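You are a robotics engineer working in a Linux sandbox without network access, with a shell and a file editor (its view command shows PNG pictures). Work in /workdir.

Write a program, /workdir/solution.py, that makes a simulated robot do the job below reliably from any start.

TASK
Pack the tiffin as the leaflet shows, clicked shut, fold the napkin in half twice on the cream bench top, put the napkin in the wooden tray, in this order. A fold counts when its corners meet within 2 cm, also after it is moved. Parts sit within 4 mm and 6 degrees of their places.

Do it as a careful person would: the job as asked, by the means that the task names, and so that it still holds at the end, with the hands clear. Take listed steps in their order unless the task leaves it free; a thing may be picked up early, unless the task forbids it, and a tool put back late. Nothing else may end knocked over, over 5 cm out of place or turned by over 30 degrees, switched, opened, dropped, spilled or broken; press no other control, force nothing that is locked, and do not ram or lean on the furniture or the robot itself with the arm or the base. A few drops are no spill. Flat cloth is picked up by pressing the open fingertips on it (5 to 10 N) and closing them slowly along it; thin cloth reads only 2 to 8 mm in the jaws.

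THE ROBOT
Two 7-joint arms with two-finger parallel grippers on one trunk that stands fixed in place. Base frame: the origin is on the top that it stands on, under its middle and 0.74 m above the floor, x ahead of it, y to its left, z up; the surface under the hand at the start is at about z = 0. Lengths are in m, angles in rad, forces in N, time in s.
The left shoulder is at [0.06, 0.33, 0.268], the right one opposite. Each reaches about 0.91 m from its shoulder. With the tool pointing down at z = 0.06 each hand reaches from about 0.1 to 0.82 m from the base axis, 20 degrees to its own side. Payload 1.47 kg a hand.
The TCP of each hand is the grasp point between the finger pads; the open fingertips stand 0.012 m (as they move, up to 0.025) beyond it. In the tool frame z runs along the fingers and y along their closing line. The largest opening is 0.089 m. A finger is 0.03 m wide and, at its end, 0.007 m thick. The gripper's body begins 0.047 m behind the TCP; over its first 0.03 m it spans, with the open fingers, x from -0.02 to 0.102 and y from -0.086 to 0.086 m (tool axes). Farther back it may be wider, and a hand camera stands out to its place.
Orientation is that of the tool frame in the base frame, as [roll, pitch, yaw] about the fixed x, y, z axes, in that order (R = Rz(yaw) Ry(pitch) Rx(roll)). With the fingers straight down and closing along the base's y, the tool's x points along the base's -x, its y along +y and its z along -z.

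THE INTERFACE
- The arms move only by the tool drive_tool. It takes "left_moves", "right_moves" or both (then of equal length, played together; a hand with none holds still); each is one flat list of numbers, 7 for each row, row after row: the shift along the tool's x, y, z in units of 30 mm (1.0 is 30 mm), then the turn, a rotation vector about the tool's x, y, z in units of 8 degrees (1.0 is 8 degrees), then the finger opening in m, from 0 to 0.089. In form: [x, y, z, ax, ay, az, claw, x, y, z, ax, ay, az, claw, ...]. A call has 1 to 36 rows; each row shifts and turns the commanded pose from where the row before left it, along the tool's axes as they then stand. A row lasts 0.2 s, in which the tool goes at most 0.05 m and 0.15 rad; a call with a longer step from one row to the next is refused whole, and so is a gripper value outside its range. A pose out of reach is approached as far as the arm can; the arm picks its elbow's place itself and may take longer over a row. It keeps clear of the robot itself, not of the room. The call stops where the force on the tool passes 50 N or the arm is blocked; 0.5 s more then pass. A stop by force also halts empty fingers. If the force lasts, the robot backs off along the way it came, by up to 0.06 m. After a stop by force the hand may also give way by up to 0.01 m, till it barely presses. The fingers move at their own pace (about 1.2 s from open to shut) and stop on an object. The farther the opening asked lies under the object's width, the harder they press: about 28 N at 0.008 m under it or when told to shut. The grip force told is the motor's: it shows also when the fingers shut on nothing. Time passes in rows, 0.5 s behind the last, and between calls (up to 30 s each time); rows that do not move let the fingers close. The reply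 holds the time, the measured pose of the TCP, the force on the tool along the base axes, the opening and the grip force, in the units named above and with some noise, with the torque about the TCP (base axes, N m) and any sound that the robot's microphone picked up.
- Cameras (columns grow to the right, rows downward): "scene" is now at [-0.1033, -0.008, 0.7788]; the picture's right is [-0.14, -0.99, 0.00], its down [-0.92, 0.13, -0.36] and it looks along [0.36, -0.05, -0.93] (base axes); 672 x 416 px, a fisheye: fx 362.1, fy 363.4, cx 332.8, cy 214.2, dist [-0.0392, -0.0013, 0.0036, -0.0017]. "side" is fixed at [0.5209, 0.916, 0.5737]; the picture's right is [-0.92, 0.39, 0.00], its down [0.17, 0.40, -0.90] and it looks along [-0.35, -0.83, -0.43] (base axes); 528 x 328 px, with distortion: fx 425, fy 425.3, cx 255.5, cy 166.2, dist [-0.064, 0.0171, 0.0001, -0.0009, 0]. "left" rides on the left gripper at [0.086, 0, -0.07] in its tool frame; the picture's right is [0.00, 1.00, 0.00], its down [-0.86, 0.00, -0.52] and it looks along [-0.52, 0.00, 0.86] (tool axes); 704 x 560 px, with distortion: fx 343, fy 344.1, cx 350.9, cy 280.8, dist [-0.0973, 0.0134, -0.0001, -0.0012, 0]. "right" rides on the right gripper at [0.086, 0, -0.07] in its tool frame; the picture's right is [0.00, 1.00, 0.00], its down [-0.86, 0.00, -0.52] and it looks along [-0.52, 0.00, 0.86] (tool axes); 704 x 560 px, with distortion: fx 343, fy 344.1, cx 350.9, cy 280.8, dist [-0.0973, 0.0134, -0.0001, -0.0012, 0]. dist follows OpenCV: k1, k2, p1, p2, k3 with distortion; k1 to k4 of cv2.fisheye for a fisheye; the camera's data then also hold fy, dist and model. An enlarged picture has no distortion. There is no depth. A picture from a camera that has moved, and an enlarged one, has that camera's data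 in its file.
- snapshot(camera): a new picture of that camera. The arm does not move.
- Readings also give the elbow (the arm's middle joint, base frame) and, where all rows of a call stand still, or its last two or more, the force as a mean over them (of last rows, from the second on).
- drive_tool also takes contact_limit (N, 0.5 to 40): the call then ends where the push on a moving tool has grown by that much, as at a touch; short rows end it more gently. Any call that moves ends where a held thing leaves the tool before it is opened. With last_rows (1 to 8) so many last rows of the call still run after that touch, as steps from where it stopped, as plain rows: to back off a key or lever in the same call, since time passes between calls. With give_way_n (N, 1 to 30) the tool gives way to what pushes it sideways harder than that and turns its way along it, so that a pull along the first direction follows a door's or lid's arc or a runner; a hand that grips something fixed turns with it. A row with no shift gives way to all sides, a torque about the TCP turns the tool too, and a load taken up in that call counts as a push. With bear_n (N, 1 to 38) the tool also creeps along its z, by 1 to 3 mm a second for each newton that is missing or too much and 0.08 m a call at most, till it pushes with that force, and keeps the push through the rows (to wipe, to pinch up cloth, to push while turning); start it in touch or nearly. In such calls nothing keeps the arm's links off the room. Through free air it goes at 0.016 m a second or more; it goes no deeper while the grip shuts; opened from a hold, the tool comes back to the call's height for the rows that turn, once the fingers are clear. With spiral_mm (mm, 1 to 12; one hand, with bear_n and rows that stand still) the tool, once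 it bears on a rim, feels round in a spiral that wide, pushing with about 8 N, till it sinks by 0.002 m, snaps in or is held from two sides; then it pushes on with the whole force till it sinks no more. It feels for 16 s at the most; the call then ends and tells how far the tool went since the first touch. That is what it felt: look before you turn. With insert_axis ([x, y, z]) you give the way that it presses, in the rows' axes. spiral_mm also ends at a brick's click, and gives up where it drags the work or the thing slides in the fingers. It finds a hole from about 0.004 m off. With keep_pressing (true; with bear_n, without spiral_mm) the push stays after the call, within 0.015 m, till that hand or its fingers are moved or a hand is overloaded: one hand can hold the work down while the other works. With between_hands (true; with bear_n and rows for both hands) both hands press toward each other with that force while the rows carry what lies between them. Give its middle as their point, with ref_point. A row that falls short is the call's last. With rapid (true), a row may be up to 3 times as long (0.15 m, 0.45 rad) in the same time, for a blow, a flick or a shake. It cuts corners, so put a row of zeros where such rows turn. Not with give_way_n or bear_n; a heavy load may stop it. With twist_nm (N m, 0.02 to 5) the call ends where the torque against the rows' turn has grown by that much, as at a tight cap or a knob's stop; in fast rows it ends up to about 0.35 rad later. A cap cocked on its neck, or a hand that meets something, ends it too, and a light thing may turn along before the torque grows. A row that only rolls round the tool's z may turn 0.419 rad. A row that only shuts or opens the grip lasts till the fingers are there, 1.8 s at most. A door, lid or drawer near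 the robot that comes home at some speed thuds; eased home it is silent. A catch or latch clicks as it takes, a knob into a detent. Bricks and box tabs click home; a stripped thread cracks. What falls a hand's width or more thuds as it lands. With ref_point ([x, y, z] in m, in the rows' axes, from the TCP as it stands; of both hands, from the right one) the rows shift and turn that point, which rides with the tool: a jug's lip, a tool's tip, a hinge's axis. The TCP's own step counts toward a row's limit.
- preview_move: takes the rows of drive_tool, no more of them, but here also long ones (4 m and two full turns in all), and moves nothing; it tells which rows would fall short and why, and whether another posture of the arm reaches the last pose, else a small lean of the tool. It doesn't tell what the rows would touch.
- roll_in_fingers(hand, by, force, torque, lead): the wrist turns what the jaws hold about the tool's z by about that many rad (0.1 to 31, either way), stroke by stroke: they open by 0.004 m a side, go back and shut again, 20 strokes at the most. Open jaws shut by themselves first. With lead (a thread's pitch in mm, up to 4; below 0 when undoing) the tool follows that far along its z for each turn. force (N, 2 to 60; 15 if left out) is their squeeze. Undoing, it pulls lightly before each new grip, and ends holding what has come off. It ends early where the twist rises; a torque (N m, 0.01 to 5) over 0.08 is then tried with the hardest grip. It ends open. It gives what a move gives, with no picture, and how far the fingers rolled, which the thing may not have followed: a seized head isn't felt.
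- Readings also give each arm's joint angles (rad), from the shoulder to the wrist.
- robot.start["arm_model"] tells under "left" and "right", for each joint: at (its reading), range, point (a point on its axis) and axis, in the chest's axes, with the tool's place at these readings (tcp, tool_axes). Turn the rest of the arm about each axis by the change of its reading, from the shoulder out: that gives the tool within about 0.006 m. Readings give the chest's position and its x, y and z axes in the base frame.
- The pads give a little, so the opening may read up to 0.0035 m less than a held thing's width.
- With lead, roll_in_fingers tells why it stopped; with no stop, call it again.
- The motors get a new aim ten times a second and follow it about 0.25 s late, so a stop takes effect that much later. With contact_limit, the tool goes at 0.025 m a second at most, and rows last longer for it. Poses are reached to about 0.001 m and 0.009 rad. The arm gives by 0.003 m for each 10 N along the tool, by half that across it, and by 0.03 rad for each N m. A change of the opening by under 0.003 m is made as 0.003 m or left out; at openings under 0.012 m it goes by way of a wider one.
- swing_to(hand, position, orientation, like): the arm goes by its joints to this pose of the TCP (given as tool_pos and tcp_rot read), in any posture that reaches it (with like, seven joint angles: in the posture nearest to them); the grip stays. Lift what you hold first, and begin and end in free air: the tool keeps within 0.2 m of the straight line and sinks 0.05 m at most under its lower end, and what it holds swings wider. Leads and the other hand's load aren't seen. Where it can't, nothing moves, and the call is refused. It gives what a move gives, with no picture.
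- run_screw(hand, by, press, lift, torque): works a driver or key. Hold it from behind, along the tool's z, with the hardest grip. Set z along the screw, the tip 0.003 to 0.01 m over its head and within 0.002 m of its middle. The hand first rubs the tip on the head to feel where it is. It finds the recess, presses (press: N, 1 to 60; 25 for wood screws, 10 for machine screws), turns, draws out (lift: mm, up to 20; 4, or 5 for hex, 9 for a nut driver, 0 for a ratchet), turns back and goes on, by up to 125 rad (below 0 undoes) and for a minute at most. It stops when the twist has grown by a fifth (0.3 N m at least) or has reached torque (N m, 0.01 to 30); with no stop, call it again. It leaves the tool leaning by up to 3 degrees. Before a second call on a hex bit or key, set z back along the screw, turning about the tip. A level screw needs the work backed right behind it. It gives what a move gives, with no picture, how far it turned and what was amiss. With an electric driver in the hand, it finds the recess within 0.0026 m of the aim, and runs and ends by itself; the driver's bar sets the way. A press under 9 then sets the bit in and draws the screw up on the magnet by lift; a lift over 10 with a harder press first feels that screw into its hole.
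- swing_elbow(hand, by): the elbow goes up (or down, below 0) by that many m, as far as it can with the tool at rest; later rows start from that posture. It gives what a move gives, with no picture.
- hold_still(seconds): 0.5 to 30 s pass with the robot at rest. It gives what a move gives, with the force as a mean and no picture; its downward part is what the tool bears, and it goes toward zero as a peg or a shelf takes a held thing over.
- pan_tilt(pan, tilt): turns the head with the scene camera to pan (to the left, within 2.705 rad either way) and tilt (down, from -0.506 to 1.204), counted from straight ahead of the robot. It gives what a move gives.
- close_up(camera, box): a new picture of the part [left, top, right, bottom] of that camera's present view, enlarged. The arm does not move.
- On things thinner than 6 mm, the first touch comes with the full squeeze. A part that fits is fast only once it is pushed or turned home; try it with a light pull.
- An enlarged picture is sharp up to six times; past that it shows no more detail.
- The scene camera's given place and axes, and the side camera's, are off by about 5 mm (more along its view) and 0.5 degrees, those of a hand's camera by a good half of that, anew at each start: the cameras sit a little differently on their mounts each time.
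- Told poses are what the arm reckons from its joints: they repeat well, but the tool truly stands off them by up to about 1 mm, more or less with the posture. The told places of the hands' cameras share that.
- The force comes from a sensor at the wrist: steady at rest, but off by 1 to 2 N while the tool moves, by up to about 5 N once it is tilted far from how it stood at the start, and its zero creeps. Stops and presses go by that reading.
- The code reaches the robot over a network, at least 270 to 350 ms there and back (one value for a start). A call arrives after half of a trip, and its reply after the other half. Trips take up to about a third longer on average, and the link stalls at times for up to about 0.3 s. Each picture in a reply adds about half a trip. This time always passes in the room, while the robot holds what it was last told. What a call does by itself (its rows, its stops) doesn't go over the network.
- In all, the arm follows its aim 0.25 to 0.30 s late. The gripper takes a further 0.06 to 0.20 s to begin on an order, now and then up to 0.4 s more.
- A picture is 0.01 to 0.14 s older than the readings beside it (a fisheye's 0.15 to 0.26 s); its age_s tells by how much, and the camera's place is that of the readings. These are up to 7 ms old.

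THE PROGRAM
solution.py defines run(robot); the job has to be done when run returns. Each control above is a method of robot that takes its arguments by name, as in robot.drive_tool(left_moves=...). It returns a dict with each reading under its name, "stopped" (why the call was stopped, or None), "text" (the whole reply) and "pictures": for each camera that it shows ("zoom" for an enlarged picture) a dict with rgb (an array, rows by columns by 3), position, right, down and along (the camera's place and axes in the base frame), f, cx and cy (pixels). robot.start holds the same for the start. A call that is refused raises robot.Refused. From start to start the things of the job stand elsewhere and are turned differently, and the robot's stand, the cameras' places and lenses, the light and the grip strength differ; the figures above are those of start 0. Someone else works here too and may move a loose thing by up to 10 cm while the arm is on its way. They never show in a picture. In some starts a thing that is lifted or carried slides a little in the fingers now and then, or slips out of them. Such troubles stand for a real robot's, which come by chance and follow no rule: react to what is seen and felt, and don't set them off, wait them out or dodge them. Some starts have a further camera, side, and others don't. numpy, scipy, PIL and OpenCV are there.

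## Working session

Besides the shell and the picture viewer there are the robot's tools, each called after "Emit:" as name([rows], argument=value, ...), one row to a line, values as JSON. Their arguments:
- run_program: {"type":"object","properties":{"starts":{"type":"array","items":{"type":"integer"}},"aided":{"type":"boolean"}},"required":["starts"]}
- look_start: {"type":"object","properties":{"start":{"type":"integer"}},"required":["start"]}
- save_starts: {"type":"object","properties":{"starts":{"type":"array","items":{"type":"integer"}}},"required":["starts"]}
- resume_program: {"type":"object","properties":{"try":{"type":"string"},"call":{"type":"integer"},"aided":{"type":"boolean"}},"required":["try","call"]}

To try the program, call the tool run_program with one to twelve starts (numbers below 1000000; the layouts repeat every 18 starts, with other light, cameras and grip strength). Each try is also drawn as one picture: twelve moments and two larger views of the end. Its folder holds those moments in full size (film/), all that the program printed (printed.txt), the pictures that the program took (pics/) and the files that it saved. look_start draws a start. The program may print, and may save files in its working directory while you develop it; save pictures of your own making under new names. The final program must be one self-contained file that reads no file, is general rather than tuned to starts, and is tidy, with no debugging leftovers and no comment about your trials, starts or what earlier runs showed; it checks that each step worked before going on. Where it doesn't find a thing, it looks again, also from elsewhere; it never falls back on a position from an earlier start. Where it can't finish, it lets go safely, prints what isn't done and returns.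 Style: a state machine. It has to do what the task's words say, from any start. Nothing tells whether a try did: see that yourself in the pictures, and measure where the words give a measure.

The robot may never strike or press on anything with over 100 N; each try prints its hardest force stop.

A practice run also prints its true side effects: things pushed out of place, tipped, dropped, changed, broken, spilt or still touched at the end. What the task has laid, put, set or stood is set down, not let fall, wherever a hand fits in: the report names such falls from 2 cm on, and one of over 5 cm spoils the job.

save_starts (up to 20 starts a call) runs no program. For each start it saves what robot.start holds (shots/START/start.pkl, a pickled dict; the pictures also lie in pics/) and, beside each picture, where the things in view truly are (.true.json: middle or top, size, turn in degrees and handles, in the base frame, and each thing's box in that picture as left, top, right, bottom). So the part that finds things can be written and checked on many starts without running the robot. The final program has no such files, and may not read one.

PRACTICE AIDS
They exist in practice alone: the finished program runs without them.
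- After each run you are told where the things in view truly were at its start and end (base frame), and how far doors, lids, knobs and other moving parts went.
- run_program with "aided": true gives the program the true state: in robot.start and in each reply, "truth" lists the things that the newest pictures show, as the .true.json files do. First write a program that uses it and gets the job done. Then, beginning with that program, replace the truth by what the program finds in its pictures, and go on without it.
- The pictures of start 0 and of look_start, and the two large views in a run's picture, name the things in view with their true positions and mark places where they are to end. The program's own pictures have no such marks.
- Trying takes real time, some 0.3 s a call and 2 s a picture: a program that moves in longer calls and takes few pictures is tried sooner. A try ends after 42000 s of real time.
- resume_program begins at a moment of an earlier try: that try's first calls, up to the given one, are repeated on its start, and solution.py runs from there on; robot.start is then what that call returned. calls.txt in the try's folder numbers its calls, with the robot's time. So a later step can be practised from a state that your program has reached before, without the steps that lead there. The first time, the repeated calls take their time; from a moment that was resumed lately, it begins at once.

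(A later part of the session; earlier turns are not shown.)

```bash
cd /workdir && echo == 1; sed -n '/DONE handle/,$p' runs/084_start1/log.txt | cut -c1-160; echo == 4; sed -n '/DONE search/,$p' runs/084_start4/log.txt | cut -c1-160; for s in 15 17; do echo == $s; sed -n '/DONE salt lid/,$p' runs/084_start$s/log.txt | grep -v push | cut -c1-160; done; echo; sed -n '/DONE yellow/,/DONE green/p' runs/084_start17/log.txt | cut -c1-250
```

```text
== 1
633 DONE handle call 343
633 site [418, 310, 4] -77
633 plan left 89 [ 0.9 -0.4 -0.   2.3 -0.   1.2  2.4]
642 confirm carrier [1, 1, -4] (0.94, 1.0)
644 confirm carrier [1, 2, -4] (0.94, 1.0)
651 grip 0.0097 [-0.7 -0.  -0.5] [-1.7  0.1  0.1]
657 held [ 0.7 -0.1  0.4] [ 0.5 -0.3  0.4] 0.84
661 down [1, -1, 6]
666 DONE park call 360
666 plan left -89 [-1.1 -0.  -0.   2.6  0.3  1.5 -2.9]
675 confirm spoon [2, -2, -4] (0.63, 1.0)
677 confirm spoon [1, -1, -4] (0.71, 1.0)
683 grip 0.0023 [-1.   0.2 -0.2] [-2.9  0.5  0.2]
697 check ([-1, -1], 0.8) 0.53
697 held [-0.2 -0.5  2. ] [ 0.3 -0.   0.1] 0.6
702 hover [ 0.8 -0.1 34.8]
707 touch [ 0.3 -0.  14.3] [ 1.6 -0.4 -0.4] 
709 borne {} [ 0.1 -0.1  8.9] [2.8 0.5 0.9] 
727 borne {'spiral_mm': 3} [-3.3  0.4  1.8] [ 0.3 -1.3  4.1] 
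733 check ([-1, 0], 1.2) 0.31
736 carrier 0.46
740 carrier 0.2
740 SETBACK spoon the carrier is not to be seen 
752 carrier 0.56
756 carrier 0.53
756 check ([-1, 0], 1.0) 0.51
756 seat spoon None (0.38, 1.0) None true [-5, -1, 53] 2
764 find spoon None (0.21, 1.0)
768 find spoon None (0.34, 0.0)
771 find spoon None (0.18, 1.0)
775 find spoon None (0.18, 1.0)
779 find spoon None (0.2, 0.0)
783 find spoon None (0.12, 1.0)
783 SETBACK spoon the spoon is not to be seen 
== 4
87 DONE search call 34
87 plan left 60 [-0.1 -0.2 -0.   2.5  0.   0.8  1. ]
98 confirm yellow tin [0, 0, 0] (0.84, 1.0)
100 confirm yellow tin [0, -1, 0] (0.89, 1.0)
107 grip 0.0064 [-0.4 -0.4  0.4] [-0.5  0.   1. ]
114 SETBACK yellow tin it slipped out of the fingers 
128 find yellow tin [-6, 0, -16] (0.59, 1.0)
128 SETBACK yellow tin the hands find no way to move the yellow tin  [[0.03, -0.81, 0.02, 2.47, 0.01, 1.48, 1.61], [-0.56, -0.64, 0.26, 1.79, 0.31, 1.47, -0.26]
134 SETBACK yellow tin the hands find no way to move the yellow tin  [[0.02, -0.77, 0.02, 2.3, 0.02, 1.61, 1.61], [-0.56, -0.64, 0.26, 1.79, 0.31, 1.47, -0.26]]
== 15
374 DONE salt lid call 203
374 plan left 0 [ 0.8 -0.4 -1.   2.6  2.7 -0.8 -3. ]
382 confirm pickle lid [0, -1, -1] (0.93, 1.0)
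384 confirm pickle lid [0, 0, -1] (0.87, 1.0)
391 grip 0.0412 [-0.2 -0.2  0.5] [-0.1 -0.5  0.4]
399 check ([0, -1], -0.0) 0.57
399 held [ 0.3 -0.9 -0.1] [-0.1  0.1 -0. ] 0.87
403 held [-0.3  0.9  0.1] [ 0.3 -0.2  0. ] 0.83
403 confirm pickle pot [1, -1, 0] (0.94, 0.7) [ -0.2   0.2 -16. ]
406 hover [ 0.2  0.1 14.7]
409 touch [0.7 0.3 0.8] [ 0.1 -0.6  0.8] 
417 top [-0.2 -0.  -0.5]
425 check ([0, -1], -0.3) 0.54
425 seat pickle lid [1, -3, 1] (0.73, 1.0) [2, 2, 1] true [4, -3, 6] 0
425 SETBACK pickle lid the pickle lid does not sit in its place heard: snap
430 SETBACK pickle lid the hands find no way to move the pickle lid  [[2.14, -0.79, -1.21, 2.18, 2.39, -1.37, -2.78], [-0.56, -0.64, 0.26, 1.79, 0.31, 1.46, -0.
433 SETBACK pickle lid the hands find no way to move the pickle lid  [[2.15, -0.78, -1.13, 2.07, 2.44, -1.5, -2.81], [-0.56, -0.64, 0.26, 1.79, 0.31, 1.46, -0.2
== 17
399 DONE salt lid call 206
399 plan left 60 [-0.3 -0.7 -0.   3.  -0.   0.8  0.7]
410 confirm pickle lid [0, 0, -1] (0.88, 1.0)
412 confirm pickle lid [0, 0, -1] (0.88, 1.0)
418 grip 0.0417 [-0.3 -0.2 -0.3] [0.6 0.4 0.3]
425 check ([0, 0], -0.3) 0.6
425 held [-0.3 -0.1 -0.3] [ 0.4 -0.1  0. ] 0.83
430 held [ 0.  -0.   0.2] [-0.  0. -0.] 0.83
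430 confirm pickle pot [0, 0, 0] (0.77, 1.0) [  0.5  -0.1 -16. ]
433 hover [-0.1  0.1 14.7]
436 touch [0.2 0.1 0.3] [0.5 0.1 0.7] 
445 top [ 1.  -0.2 -0.1]
453 check ([0, 0], -0.3) 0.71
453 seat pickle lid [1, 1, 1] (0.63, 1.0) [3, 0, 0] true [0, 2, 6] 0
453 SETBACK pickle lid the pickle lid does not sit in its place heard: snap
457 SETBACK pickle lid the hands find no way to move the pickle lid  [[-0.12, -0.7, 0.32, 2.61, 0.23, 1.22, 1.14], [-0.56, -0.63, 0.26, 1.78, 0.3, 1.47, -0.26]]
460 SETBACK pickle lid the hands find no way to move the pickle lid  [[-0.13, -0.71, 0.29, 2.48, 0.2, 1.36, 1.14], [-0.56, -0.63, 0.26, 1.78, 0.3, 1.47, -0.26]]

139 DONE yellow tin call 60
139 plan left 45 [-0.3 -0.1 -0.   2.4 -0.   0.8  0.5]
146 confirm green tin [-1, 1, 0] (0.76, 1.0)
148 confirm green tin [-1, 0, 0] (0.82, 1.0)
155 grip 0.006 [ 0.1 -0.2 -0. ] [0.8 0.2 0.1]
162 check ([0, 0], -0.3) 0.7
162 held [-0.2  0.  -0.5] [ 0.  -0.1  0. ] 0.81
171 hover [-0.6 -0.4 14.5]
178 SETBACK green tin a move fell short (stopped in row 10 (left hand): the force on the tool passed its limit at 50 N (the readings are from after the stop); the commanded pose is now the measured one) 
185 carrier 0.33
189 carrier 0.31
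189 check ([13, 10], -8.2) 0.31
200 carrier 0.49
204 carrier 0.43
204 seat green tin [-1, 0, 0] (0.82, 1.0) [-1, 0, 0] true [0, 1, 20] 0
204 DONE green tin call 93
```

View /workdir/runs/084_start8/film.png

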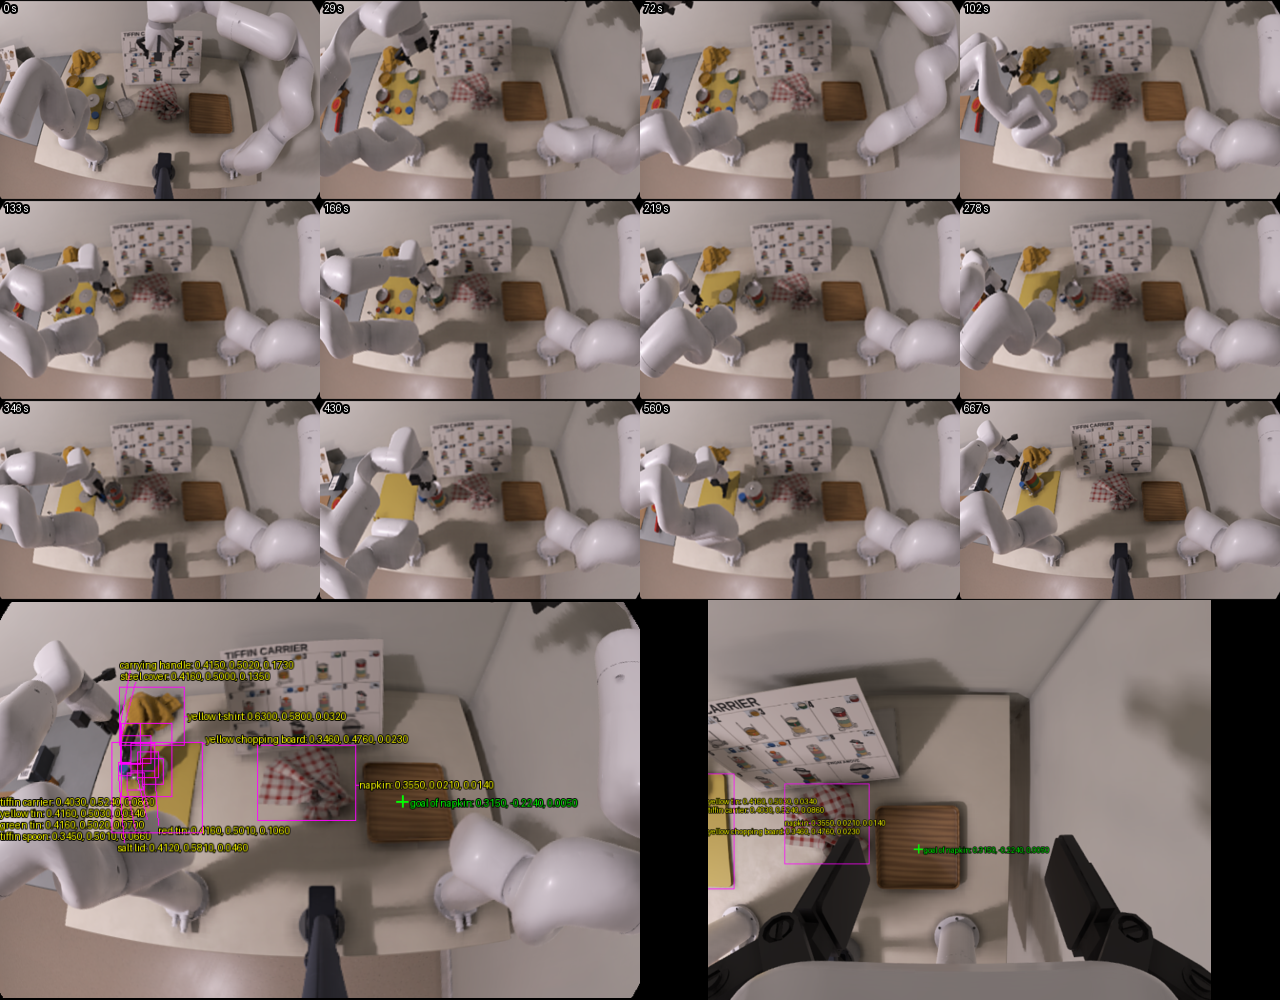

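```bash
cd /workdir && for s in 1 8 15 17; do echo == $s; grep -E "seat (red|pickle)|confirm (red tin|pickle pot) .*\[.*\[" runs/084_start$s/log.txt | cut -c1-120;  sed -n '/DONE salt lid/,/seat pickle lid/p' runs/084_start$s/log.txt | grep -E "push|top" | cut -c1-100; done; grep -n -E " 1(69|7[0-9])\.[0-9]" runs/084_start17/calls.txt | cut -c1-330; sed -n '/DONE park/,$p' runs/084_start8/log.txt | cut -c1-120
```

```text
== 1
242 seat red tin [1, 1, -1] (0.78, 1.0) [0, 0, -1] true [1, 0, 20] 0
316 confirm red tin [1, 1, 0] (0.71, 1.0) [ 0.3 -1.1 -4. ]
328 seat pickle pot [0, 0, -1] (0.87, 1.0) [1, 0, 0] true [0, 2, 13] 0
426 confirm pickle pot [-1, -1, 0] (0.91, 0.8) [  0.2   0.7 -16. ]
454 seat pickle lid [-1, -1, 0] (0.9, 1.0) [1, 0, 0] true [0, 2, 6] 0
444 top [-0.3  0.6 -0.4]
445 push 6 [-0.9  1.4  2.8] [ 0.3 -0.7 -0.2] 
446 push 13 [-0.8 -0.2  8.2] [ 0.3 -0.2 -0.4] 
448 push 20 [ 0.4  0.  14.9] [-0.2 -0.2 -0.5] 
449 push 27 [-0.5 -0.5 20.1] [-0.4  0.  -0.7] 
450 push 33 [-2.  -0.7 25.6] [-0.4 -0.7 -1.8] heard: snap
== 8
214 seat red tin [0, 0, 0] (0.76, 1.0) [0, 1, 0] true [-1, -1, 20] 0
287 confirm red tin [0, 0, 0] (0.74, 1.0) [ 0.1 -0.6 -4. ]
298 seat pickle pot [1, 0, -1] (0.95, 1.0) [0, 0, -1] true [0, -2, 13] 0
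383 confirm pickle pot [1, 0, -1] (0.82, 1.0) [ -0.3  -0.3 -16. ]
409 seat pickle lid [1, 1, 0] (0.9, 1.0) [1, 0, 0] true [-1, -1, 6] 0
402 top [0.1 0.  2.1]
403 push 6 [ 0.1 -0.4  3.8] [ 0.3 -0.1 -0.3] 
404 push 13 [ 0.2 -1.   7.3] [ 0.1  0.4 -0.3] 
406 push 20 [ 0.6  0.9 11.4] [-0.1  0.2 -2. ] heard: snap
== 15
233 seat red tin [1, -1, -1] (0.74, 1.0) [0, 1, -1] true [1, 0, 20] 0
307 confirm red tin [1, -2, 0] (0.78, 1.0) [ 0.5 -1.2 -4. ]
319 seat pickle pot [1, -1, -1] (0.97, 1.0) [2, 0, -1] true [2, -2, 13] 0
403 confirm pickle pot [1, -1, 0] (0.94, 0.7) [ -0.2   0.2 -16. ]
425 seat pickle lid [1, -3, 1] (0.73, 1.0) [2, 2, 1] true [4, -3, 6] 0
417 top [-0.2 -0.  -0.5]
418 push 6 [ 0.7 -0.1  4.7] [-0.2 -0.3 -0.2] 
420 push 13 [ 0.5 -0.9  9.4] [-0.4 -0.2 -0.3] 
421 push 20 [ 1.2 -0.4 16.3] [-0.7 -0.1 -0.7] 
422 push 27 [ 1.  -1.5 21.7] [-0.2 -0.1 -1.8] heard: snap
== 17
248 seat red tin [0, 0, -1] (0.75, 1.0) [0, 0, -1] true [0, 0, 20] 0
329 confirm red tin [0, 0, 0] (0.74, 1.0) [ 0.2  0.  -4. ]
342 seat pickle pot [0, 0, -1] (0.92, 1.0) [1, 1, 0] true [-1, 1, 13] 0
430 confirm pickle pot [0, 0, 0] (0.77, 1.0) [  0.5  -0.1 -16. ]
453 seat pickle lid [1, 1, 1] (0.63, 1.0) [3, 0, 0] true [0, 2, 6] 0
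445 top [ 1.  -0.2 -0.1]
446 push 6 [1.4 0.2 2.4] [-0.8  0.  -0.2] 
447 push 13 [ 0.4 -0.4  8.3] [-0.3  0.4 -0.4] 
448 push 20 [-0.7  1.7 16.2] [ 0.2 -0.5 -0.9] 
450 push 27 [-2.1 -1.7 20.5] [-0.3  0.  -2. ] heard: snap
76:76 171.0 s drive_tool
77:77 172.4 s drive_tool
78:78 173.9 s drive_tool
79:79 175.4 s drive_tool
80:80 178.3 s drive_tool
81:81 179.7 s drive_tool
618 DONE park call 350
618 plan left -86 [-1.3  0.5 -0.   1.8  0.2  1.8 -2.9]
623 confirm spoon [2, 1, 0] (0.77, 1.0)
625 confirm spoon [1, 1, 0] (0.56, 1.0)
632 grip 0.0023 [-0.7 -0.2  0.6] [-1.6 -0.2 -0.5]
636 check ([-1, 0], -1.1) 0.55
636 held [-1.9  0.1  1.1] [-0.3  0.   0. ] 0.69
640 hover [ 0.5  0.2 35.1]
641 touch [ 0.3  0.2 32.8] [ 0.8 -0.3 -0.2] 
643 borne {} [-0.3  0.7 31.9] [-1.1 -0.8  4.6] 
650 borne {'spiral_mm': 3} [-3.  -0.1  1.6] [ 0.3 -0.6  0.6] 
656 check ([-1, 0], -0.8) 0.34
659 carrier 0.33
663 carrier 0.44
663 seat spoon [1, 3, 0] (0.45, 0.28) [0, 3, 0] true [-4, -2, 53] 1
663 DONE spoon call 377
```

```bash
cd /workdir && ls runs/084_start4/film runs/084_start4/pics | tail -32 | tr '\n' ' '; tail -22 runs/084_start4/calls.txt | tr '\n' ';'; cat dev/mont.py | head -20
```

```text
015_zoom.json 015_zoom.png 019_zoom.json 019_zoom.png 021_zoom.json 021_zoom.png 024_zoom.json 024_zoom.png 028_zoom.json 028_zoom.png 031_zoom.json 031_zoom.png 033_zoom.json 033_zoom.png 037_zoom.json 037_zoom.png 040_left.json 040_left.png 042_left.json 042_left.png 045_left.json 045_left.png 049_zoom.json 049_zoom.png 051_zoom.json 051_zoom.png 065_left.json 065_left.png 067_left.json 067_left.png 069_left.json 069_left.png 36 98.0 s drive_tool;37 98.4 s close_up;38 100.2 s drive_tool;39 100.5 s close_up;40 101.8 s drive_tool;41 104.9 s drive_tool;42 106.8 s drive_tool;43 108.3 s drive_tool;44 110.8 s drive_tool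;45 114.2 s drive_tool;46 115.9 s drive_tool;47 117.8 s drive_tool;48 121.8 s swing_to;49 122.2 s snapshot;50 125.1 s swing_to;51 125.5 s snapshot;52 128.1 s swing_to;53 128.4 s snapshot;54 131.6 s drive_tool;55 133.5 s drive_tool;56 135.8 s drive_tool;57 137.7 s drive_tool;import sys,cv2,numpy as np,glob
# usage: mont.py out cols size [rot] files...
out=sys.argv[1]; cols=int(sys.argv[2]); size=int(sys.argv[3]); fs=sys.argv[4:]
rot=False
if fs[0]=='rot': rot=True; fs=fs[1:]
ims=[]
for f in fs:
    i=cv2.imread(f)
    if rot: i=i[::-1,::-1].copy()
    k=size/max(i.shape[:2]); i=cv2.resize(i,None,fx=k,fy=k,interpolation=cv2.INTER_AREA if k<1 else cv2.INTER_CUBIC)
    cv2.putText(i,f.split('/')[-1][:-4],(3,14),0,0.5,(0,255,0),1)
    ims.append(i)
H=max(i.shape[0] for i in ims); W=max(i.shape[1] for i in ims)
ims=[cv2.copyMakeBorder(i,0,H-i.shape[0],0,W-i.shape[1],0) for i in ims]
while len(ims)%cols: ims.append(np.zeros_like(ims[0]))
cv2.imwrite(out,np.vstack([np.hstack(ims[r:r+cols]) for r in range(0,len(ims),cols)]))
```

View /workdir/runs/084_start4/film.png

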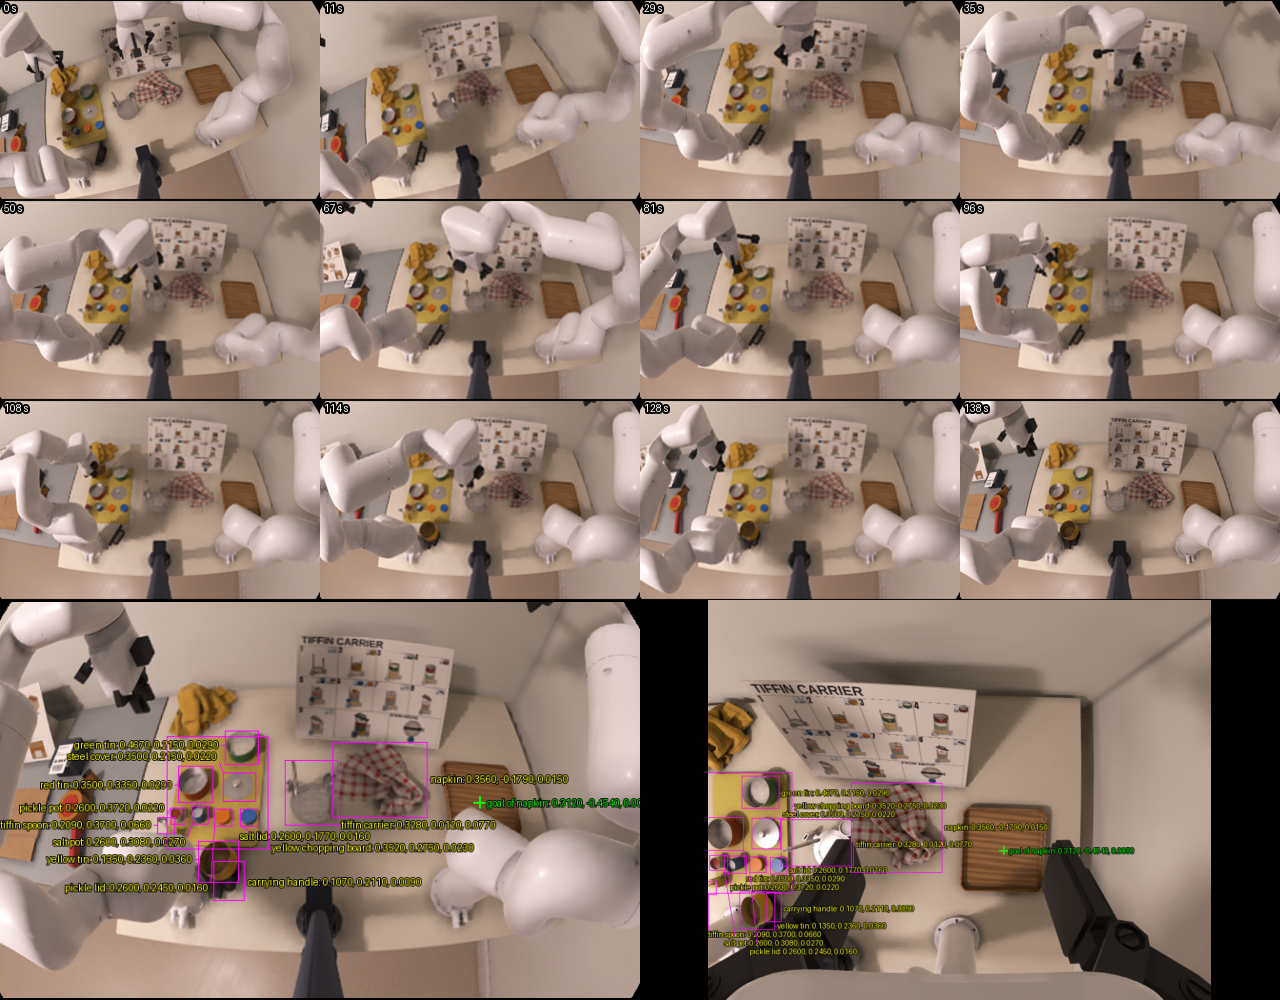

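```bash
cd /workdir && grep -B4 -A3 -E "slipped" runs/*/log.txt | cut -c1-150 | grep -v push | head -60; grep -l -i "slip" runs/*/printed.txt | tr '\n' ' '; ls runs | sed 's/.*_start//' | sort -n | uniq -c | awk '{printf "%s:%s ", $2, $1}'; ls runs/084_start4 runs/084_start4/film
```

```text
runs/081_start1/log.txt:389 SETBACK salt lid it slipped out of the fingers heard: snap
runs/081_start1/log.txt-396 carrier 0.5
runs/081_start1/log.txt-400 carrier 0.51
runs/081_start1/log.txt-400 check ([-1, 3], 0.5) 0.48
--
runs/081_start1/log.txt:470 SETBACK pickle lid it slipped out of the fingers 
runs/081_start1/log.txt-477 carrier 0.54
runs/081_start1/log.txt-480 carrier 0.58
runs/081_start1/log.txt-480 check ([-1, 0], 0.2) 0.66
--
runs/084_start4/log.txt-87 plan left 60 [-0.1 -0.2 -0.   2.5  0.   0.8  1. ]
runs/084_start4/log.txt-98 confirm yellow tin [0, 0, 0] (0.84, 1.0)
runs/084_start4/log.txt-100 confirm yellow tin [0, -1, 0] (0.89, 1.0)
runs/084_start4/log.txt-107 grip 0.0064 [-0.4 -0.4  0.4] [-0.5  0.   1. ]
runs/084_start4/log.txt:114 SETBACK yellow tin it slipped out of the fingers 
runs/084_start4/log.txt-128 find yellow tin [-6, 0, -16] (0.59, 1.0)
runs/084_start4/log.txt-128 SETBACK yellow tin the hands find no way to move the yellow tin  [[0.03, -0.81, 0.02, 2.47, 0.01, 1.48, 1.61], [-0.56, -0.
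runs/084_start4/log.txt-134 SETBACK yellow tin the hands find no way to move the yellow tin  [[0.02, -0.77, 0.02, 2.3, 0.02, 1.61, 1.61], [-0.56, -0.6
runs/033_start17/printed.txt runs/047_start5/printed.txt runs/061_start19/printed.txt runs/081_start1/printed.txt runs/084_start4/printed.txt 0:13 1:35 2:5 4:2 5:10 6:3 8:3 10:2 12:3 15:1 17:25 19:21 20:1 23:3 24:1 runs/084_start4:
calls.txt
film
film.png
log.txt
pics
printed.txt
solution.py
state_carrier.pkl
state_find_spoon.pkl
state_left.pkl
state_right.pkl
state_search.pkl
state_survey.pkl

runs/084_start4/film:
00_0s.png
01_11s.png
02_29s.png
03_35s.png
04_50s.png
05_67s.png
06_81s.png
07_96s.png
08_108s.png
09_114s.png
10_128s.png
11_138s.png
```

```bash
cd /workdir; ls -d runs/*_start4; for r in 033_start17 047_start5 061_start19; do grep -i "slip" runs/$r/printed.txt | cut -c1-200; done; cat runs/0[0-7]*_start4/printed.txt | cut -c1-200 | head -20; python3 - <<'E'
import cv2,numpy as np
a=[cv2.imread(f'/workdir/runs/084_start4/film/{n}.png') for n in ('08_108s','09_114s')]
print(a[0].shape)
a=[cv2.resize(i[90:330,70:330],None,fx=2,fy=2,interpolation=cv2.INTER_CUBIC) for i in a]
b=cv2.imread('/workdir/runs/084_start4/pics/065_left.png'); b=cv2.resize(b,(603,480))
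cv2.imwrite('/workdir/v/a.png',np.hstack(a+[b]))
E
```

```text
runs/079_start4
runs/084_start4
EXC ['  File "solution.py", line 1270, in run'] it slipped out of the fingers
4 [(0.85, 2, 8), (0.77, 3, 2)] site [275, 86] -90 (-1, -1); w [0.0023, 0.002]; EXC ['1170, in spread', '1140, in trail', '1130, in move_along'] it slipped out of the fingers
    raise Slipped('it slipped out of the fingers')
<run_path>.Slipped: it slipped out of the fingers
SETBACK green tin the green tin does not sit in its place
SETBACK pickle lid a move fell short (stopped in row 3 (right hand): it sank and bears again, or is held from two sides; the commanded pose is now the measured one)
SETBACK pickle lid the hands find no way to move the pickle lid
SETBACK pickle lid the hands find no way to move the pickle lid
(400, 640, 3)
```

View /workdir/v/a.png

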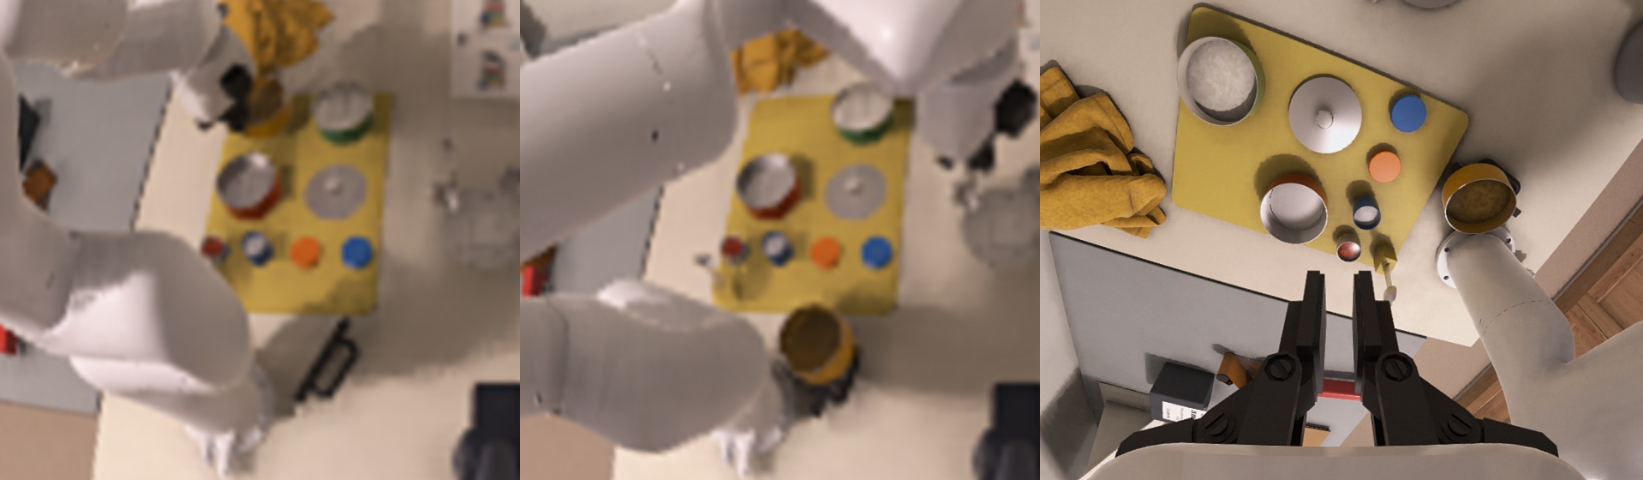

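```bash
cd /workdir && ls runs/084_start1/pics/*.png | tail -14 | xargs -n1 basename | tr '\n' ' '; echo; ls runs/084_start8/pics/*.png | tail -6 | xargs -n1 basename | tr '\n' ' '; python3 dev/mont.py v/a.png 4 330 $(ls runs/084_start1/pics/*.png | tail -15 | head -9 | sed -n '1,4p;7,9p') $(ls runs/084_start8/pics/*.png | tail -5); cat dev/t24.py | head -30
```

```text
422_zoom.png 433_zoom.png 435_zoom.png 437_zoom.png 445_zoom.png 447_zoom.png 448_zoom.png 449_zoom.png 451_zoom.png 453_zoom.png 455_zoom.png 457_zoom.png 459_zoom.png 461_zoom.png 
406_zoom.png 407_zoom.png 417_zoom.png 419_zoom.png 421_zoom.png 422_zoom.png import sys, pickle, glob, json
exec(open('/workdir/dev/lib.py').read()); np.set_printoptions(precision=1, suppress=True, linewidth=200)
def loadview(path, cover_w=0.089):
    d = json.load(open(path + '.json')); d['rgb'] = cv2.imread(path + '.png')[..., ::-1].copy()
    cam = pose(d['position'], Rotation.from_matrix(np.array([d[k] for k in ('right', 'down', 'along')]).T).as_matrix())
    s, c = np.sin(31 * DEG), np.cos(31 * DEG)
    tool = cam @ inverse(pose(CAMERA, np.array([[0, 1, 0], [-c, 0, -s], [-s, 0, c]]).T))
    return View(d, tool, np.zeros(6), moved_balls(tool, hand_balls(cover_w)), np.zeros((0, 4)))
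def truth(S):
    t = {}
    for f in glob.glob(f'/workdir/shots/{S}/pics/*.true.json'):
        for k in json.load(open(f))['things']: t[k['name']] = k
    return t
def true_carrier(t):
    t = t['tiffin carrier']; return upright([*t['centre'][:2], t['foot_top_z'][0]], t['yaw'] * DEG) @ shift([-0.011, 0.0218, 0])
def draw(view, sights, out, k=2):
    im = cv2.resize(view.rgb[..., ::-1], None, fx=k, fy=k, interpolation=cv2.INTER_CUBIC)
    for s in sights:
        for p in view.project(s.outline(view)[0]): cv2.circle(im, tuple(np.round((p + .5) * k - .5).astype(int)), 1, (0, 255, 0), -1)
    cv2.imwrite(out, im)
if __name__ == '__main__':
    t = truth(4); C = true_carrier(t); R = '/workdir/runs/079_start4/pics/'
    def solve(names, extra=[]):
        views = [loadview(R + n) for n in names]
        s = [Sighting(carrier_shape, C, STANDING)] + [Sighting(NAMED[n].shape, shift([*t[n]['centre'][:2], 0.009]), STANDING) for n in extra]
        mount = np.array([3, 1, -4, 1, -6, 3]) / 1000
        for v in views: v.remount(mount)
        for r in (0.004, 0.002, 0.002): mount = fit(views, s, r, mount)
        print(len(names), mount * 1000, 'carrier', (place_of(s[0].pose) - place_of(C)) * 1000, [(place_of(x.pose) - t[n]['centre'])[:2] * 1000 for x, n in zip(s[1:], extra)])
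        return views, s
```

View /workdir/v/a.png

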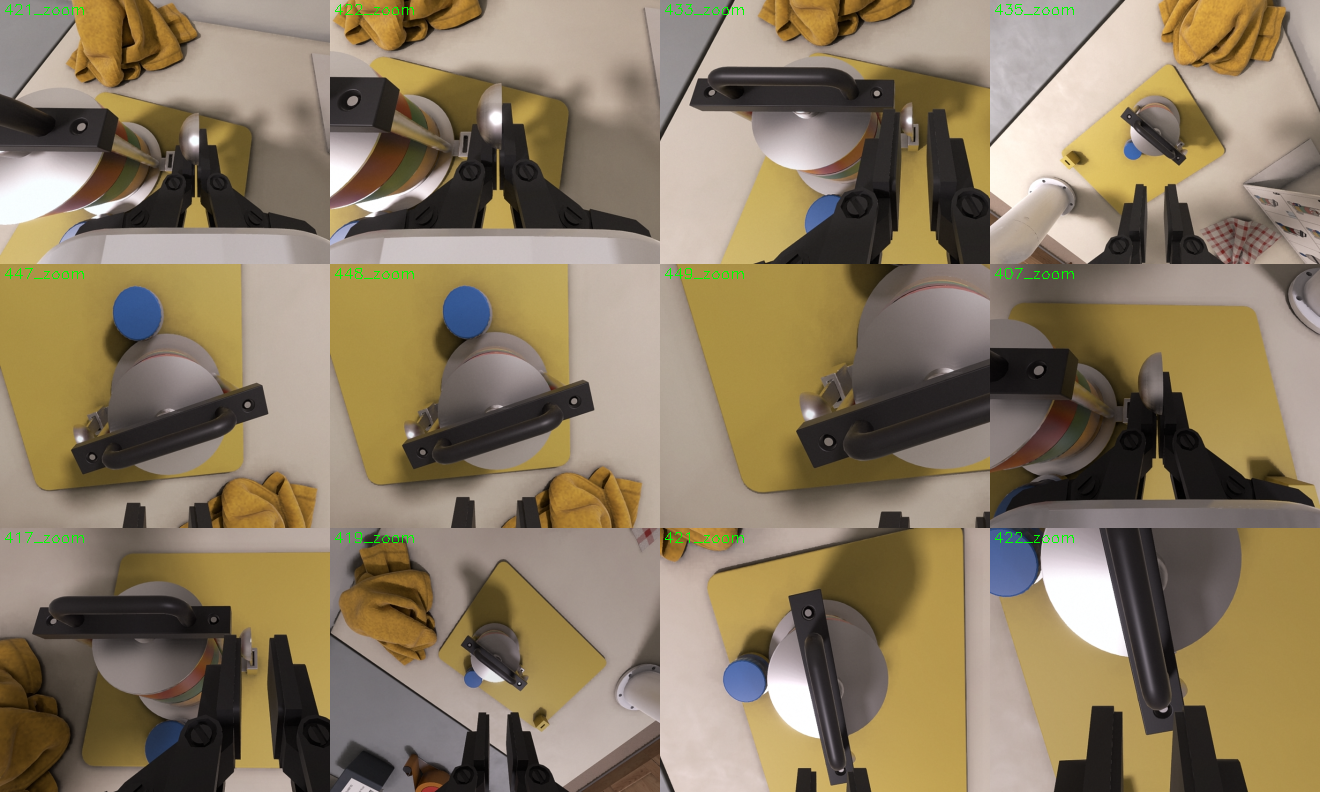

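```bash
cd /workdir && sed -n '1,274p' src/20_see.py | grep -v '^\s*$' | sed -n '95,240p'; cat src/40_find.py
```

```text
        scores.append(cv2.filter2D(values.astype(np.float32), -1, kernel, borderType=cv2.BORDER_CONSTANT))
    best, which = np.max(scores, 0), np.argmax(scores, 0)
    return [(best[peak], upright(grid[peak], yaws[which[peak]])) for peak in peaks(best, count, 5)]
# Outlines are rows of a point, the line's direction there and a weight. A shape
# is a function that gives the outline as seen from an eye, in the thing's own frame.
def lines(points, directions, weights=1.0):
    points = np.asarray(points, float)
    return np.c_[points, unit(np.broadcast_to(directions, points.shape)), np.broadcast_to(weights, len(points))]
def circle(radius, centre, weight=1.0):
    count = int(np.clip(radius / 0.0005, 10, 64))
    outward = towards(np.arange(count) * 2 * np.pi / count)
    return lines(centre + radius * outward, np.cross(Z, outward), weight)
def polygon(corners, count, weight=1.0):
    corners, shares = np.array(corners, float), (np.arange(count)[:, None] + 0.5) / count
    return np.vstack([lines(a + shares * (b - a), b - a, weight) for a, b in zip(corners, np.roll(corners, -1, 0))])
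def rectangle(centre, half_x, half_y, count, weight=1.0):
    return polygon(centre + np.array([[1, 1, 0], [-1, 1, 0], [-1, -1, 0], [1, -1, 0]]) * [half_x, half_y, 0],
                   count, weight)
def rod(eye, path, radius):
    along = unit(np.gradient(path, axis=0))
    aside = unit(np.cross(along, eye - path))
    return np.vstack([lines(path + side * radius * aside, along) for side in (1, -1)])
def block(eye, centre, half):
    """The outer contour of a box."""
    faces, found = eye - centre, []
    for a, one, two in product(range(3), (1, -1), (1, -1)):
        b, c = (a + 1) % 3, (a + 2) % 3
        count = max(3, int(half[a] / 0.003))
        points = np.zeros((count, 3))
        points[:, a], points[:, b], points[:, c] = (np.arange(count) + 0.5) / count * 2 - 1, one, two
        if (one * faces[b] > half[b]) != (two * faces[c] > half[c]):
            found.append(lines(centre + points * half, np.eye(3)[a]))
    return np.vstack(found)
def can(eye, radius, foot, height, bevel=0.0003):
    """An upright cylinder: its top edge, the near half of its bottom edge, and its flanks."""
    top, bottom = circle(radius - bevel, foot + height * Z), circle(radius, foot, 0.6)
    near = ((bottom[:, :2] - foot[:2]) * (eye[:2] - bottom[:, :2])).sum(1) > 0
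    away = norm(eye[:2] - foot[:2])
    spread = np.arccos(min(1.0, radius / (away + 1e-9)))
    heights = np.arange(0.004, height - 0.002, 0.005)[:, None] * Z
    flanks = [lines(foot + radius * towards(heading(eye - foot) + side * spread) + heights, Z,
                    np.clip(away / radius - 1.3, 0, 1)) for side in (1, -1)]
    return np.vstack([top, bottom[near], *flanks])
def unscreened(eye, outline, radius, foot, height):
    """The outline without what an upright cylinder hides."""
    start, ray = outline[:, :3] - foot, eye - outline[:, :3]
    limit = (height - start[:, 2]) / np.where(ray[:, 2] > 1e-6, ray[:, 2], 1e-6)
    share = np.clip(-(start[:, :2] * ray[:, :2]).sum(1) / (norm(ray[:, :2]) ** 2 + 1e-12), 0, np.maximum(limit, 0))
    return outline[(limit < 0) | (norm(start[:, :2] + share[:, None] * ray[:, :2]) > radius)]
@dataclass
class Sighting:
    """A shape at a pose; spread tells how far each of its shifts and turns may be off."""
    shape: object
    pose: np.ndarray
    spread: tuple = (0.005, 0.005, 0.0005, 0.002, 0.002, 0.05)
    held: bool = False
    def outline(self, view):
        """Points in the base frame, the picture's directions across the lines there, and weights."""
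        own = self.shape(apply(inverse(self.pose), view.eye))
        points, along = apply(self.pose, own[:, :3]), own[:, 3:6] @ self.pose[:3, :3].T
        keep = view.sees(points, self.held) & (own[:, 6] > 0)
        points, along = points[keep], along[keep]
        across = unit(view.project(points + 1e-4 * along) - view.project(points))[:, ::-1] * [1, -1]
        return points, across, own[keep, 6], own[:, 6].sum()
    def scores(self, views, shifts, slack=0.0):
        """How well the outline lies on edges of the pictures, up to 1, for each shift."""
        total, count = np.zeros(len(shifts)), 1e-9
        for view in views:
            points, across, weights, whole = self.outline(view)
            if len(points):
                blur = slack * view.scale(points.mean(0))
                edges = cv2.GaussianBlur(view.edges, (0, 0), blur) if blur > 0.5 else view.edges
                twice = np.c_[across[:, 0] ** 2 - across[:, 1] ** 2, 2 * across[:, 0] * across[:, 1]]
                total += (sample(edges, view.project(points + shifts[:, None])) * twice).sum(2) @ weights
                count += weights.sum()
        return total / max(count, 0.5 * whole)
    def score(self, views):
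        return self.scores(views, np.zeros((1, 3)))[0]
    def scan(self, views, reach, step=0.0012):
        """Shifts the sighting level, to where its outline fits best."""
        shifts = level_grid((-reach, -reach), (reach + 1e-6, reach + 1e-6), 0, step).reshape(-1, 3)
        scores = self.scores(views, shifts, step / 2)
        self.pose = shift(shifts[scores.argmax()]) @ self.pose
        return scores.max()
def edges_near(view, pixels, across, reach):
    """For each pixel, how far across its line the likeliest edge lies, and how distinct that is."""
    step = max(0.5, reach / 10)
    offsets = np.arange(-reach - 2 * step, reach + 2.01 * step, step)
    profile = np.mean([sample(view.tones, (pixels + aside * across[:, ::-1] * [1, -1])[:, None]
                              + offsets[:, None] * across[:, None]) for aside in (-2, 0, 2)], axis=0)
    slope = norm(profile[:, 2:] - profile[:, :-2]) / (2 * step)
    before, at, after = slope[:, :-2], slope[:, 1:-1], slope[:, 2:]
    merit = np.minimum(at, 6 * view.grain) * np.exp(-(offsets[2:-2] / reach) ** 2) * (at >= before) * (at > after)
    best = np.arange(len(pixels)), merit.argmax(1)
    fine = 0.5 * (before[best] - after[best]) / (before[best] - 2 * at[best] + after[best] - 1e-9)
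    return (offsets[2:-2][best[1]] + step * np.clip(fine, -1, 1),
            np.clip(at[best] / view.grain - 0.4, 0, 1) * (merit[best] > 0))
def fit(views, sightings, reach=0.003, mount=None):
    """Moves the sightings onto the edges of the pictures. Given a mount, that is fitted too and returned."""
    spreads = np.concatenate([sighting.spread for sighting in sightings] + [[0.003] * 3 + [0.005] * 3])
    moved = np.zeros(len(spreads))
    for share in (1, 1, 0.6, 0.6, 0.35, 0.35, 0.2, 0.2, 0.2):
        for view in views if mount is not None else ():
            view.remount(mount)
        normal, right = np.diag(spreads ** -2.0), -moved / spreads ** 2
        for view, (i, sighting) in product(views, enumerate(sightings)):
            points, across, weights, _ = sighting.outline(view)
            if len(points) < 4:
                continue
            pixels, scale = view.project(points), view.scale(points.mean(0))
            window = max(2.0, share * reach * scale)
            misses, clarity = edges_near(view, pixels, across, window)
            weights = weights * clarity / (1 + (2.5 * misses / window) ** 2) / (0.5 + 0.0005 * scale) ** 2
            pull = np.array([((view.project(points + 1e-5 * axis) - pixels) * across).sum(1) / 1e-5
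                             for axis in (X, Y, Z)]).T
            jacobian = np.zeros((len(points), len(spreads)))
            jacobian[:, 6 * i:6 * i + 6] = np.c_[pull, np.cross(points - sighting.pose[:3, 3], pull)]
            if mount is not None:
                axes = view.carrier[:3, :3]
                jacobian[:, -6:] = -np.c_[pull @ axes, np.cross(points - view.eye, pull) @ axes]
            normal += jacobian.T * weights @ jacobian
            right += jacobian.T @ (weights * misses)
        step = np.linalg.solve(normal, right)
        moved += step
        for sighting, change in zip(sightings, step.reshape(-1, 6)):
            sighting.pose = nudged(sighting.pose, change)
        if mount is not None:
            mount = mount + step[-6:]
    return mount


# ---------------------------------------------------------- finding things

BENCH = vector(0.02, -0.75), vector(0.7, 0.75)
ROUND = np.arange(-180, 180, 15) * DEG


def best_fit(views, guesses, reach, merit=lambda sighting: 0.0, step=0.0012, keep=4):
    """Slides each guess to where it fits, refines the likeliest, and gives the best with its merit."""
    merits = np.array([guess.scan(views, reach, step) + merit(guess) for guess in guesses])
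    likely = [guesses[i] for i in np.argsort(-merits)[:keep]]
    for guess in likely:
        fit(views, [guess], 2.5 * step)
    return max(((guess, guess.score(views) + merit(guess)) for guess in likely), key=lambda found: found[1],
               default=(None, 0.0))


def colour_map(view, name, low, high, height, pitch):
    """A grid, and on it 1 where the picture has this colour, 0 where not and 0.4 where it shows nothing."""
    grid = level_grid(low, high, height, pitch)
    image, seen = view.flattened(grid)
    return np.where(seen, has_colour(image, view.white, name), 0.4), grid


def colour_share(views, frame, patches):
    """The share of a thing's patches, given in its own frame for each eye, that shows the right colour."""
    shares = []
    for view in views:
        for points, colour in patches(apply(inverse(frame), view.eye)):
            points = apply(frame, points)
            hits = has_colour(view.colours(points), view.white, colour)[view.sees(points)]
            shares += [min(1.0, 1.4 * hits.mean())] if len(hits) else []
    return np.mean(shares or 0.0)


def distinct(points):
    return [point for i, point in enumerate(points) if all(norm(point - other) > 0.008 for other in points[:i])]


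def find_slab(views, shape, colour, half, height):
    """The board or the tray: a rectangle of one colour."""
    def pattern(x, y):
        beyond = np.maximum(abs(x) - half[0], abs(y) - half[1])
        return np.where(beyond < 0, 1.0, -1.0) * (abs(beyond) < 0.03)

    face = [(level_grid(-np.array(half), half, height, 0.01).reshape(-1, 3), colour)]
    guesses = [Sighting(shape, raised(frame, -height)) for view in views
               for _, frame in find_pattern(*colour_map(view, colour, *BENCH, height, 0.005), pattern, 0.26,
                                            np.arange(-90, 90, 4) * DEG)]
    return best_fit(views, guesses, 0.012, lambda guess: colour_share(views, guess.pose, lambda eye: face) - 1, 0.003)


def find_leaflet(views):
    guesses = []
    for view, yaw in product(views, np.arange(-24, 25, 4) * DEG):
        guesses.append(Sighting(leaflet_shape, upright((0.5, 0), yaw)))
        shifts = level_grid((-0.14, -0.4), (0.14, 0.4), 0, 0.006).reshape(-1, 3)
        guesses[-1].pose = shift(shifts[guesses[-1].scores([view], shifts, 0.003).argmax()]) @ guesses[-1].pose
    return best_fit(views, guesses, 0.009, step=0.003)


def find_carrier(views, room, stack, low, high):
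    shape = partial(carrier_shape, stack=stack)
    rings = (stack, [TIN_RADIUS]) if stack else (0.006, [0.058, 0.045, 0.0405])
    middles = distinct([middle for view in views for middle in find_circles(view, low, high, *rings, 25)
                        if room.free_top(middle, ['carrier', 'board'][:1 + bool(stack)]) > 0.02])
    guesses = [Sighting(shape, upright(room.on_ground(middle), yaw), STANDING)
               for middle, yaw in product(middles[:12], np.arange(0, 360, 10) * DEG)]
    return best_fit(views, guesses, 0.006, step=0.002)
```

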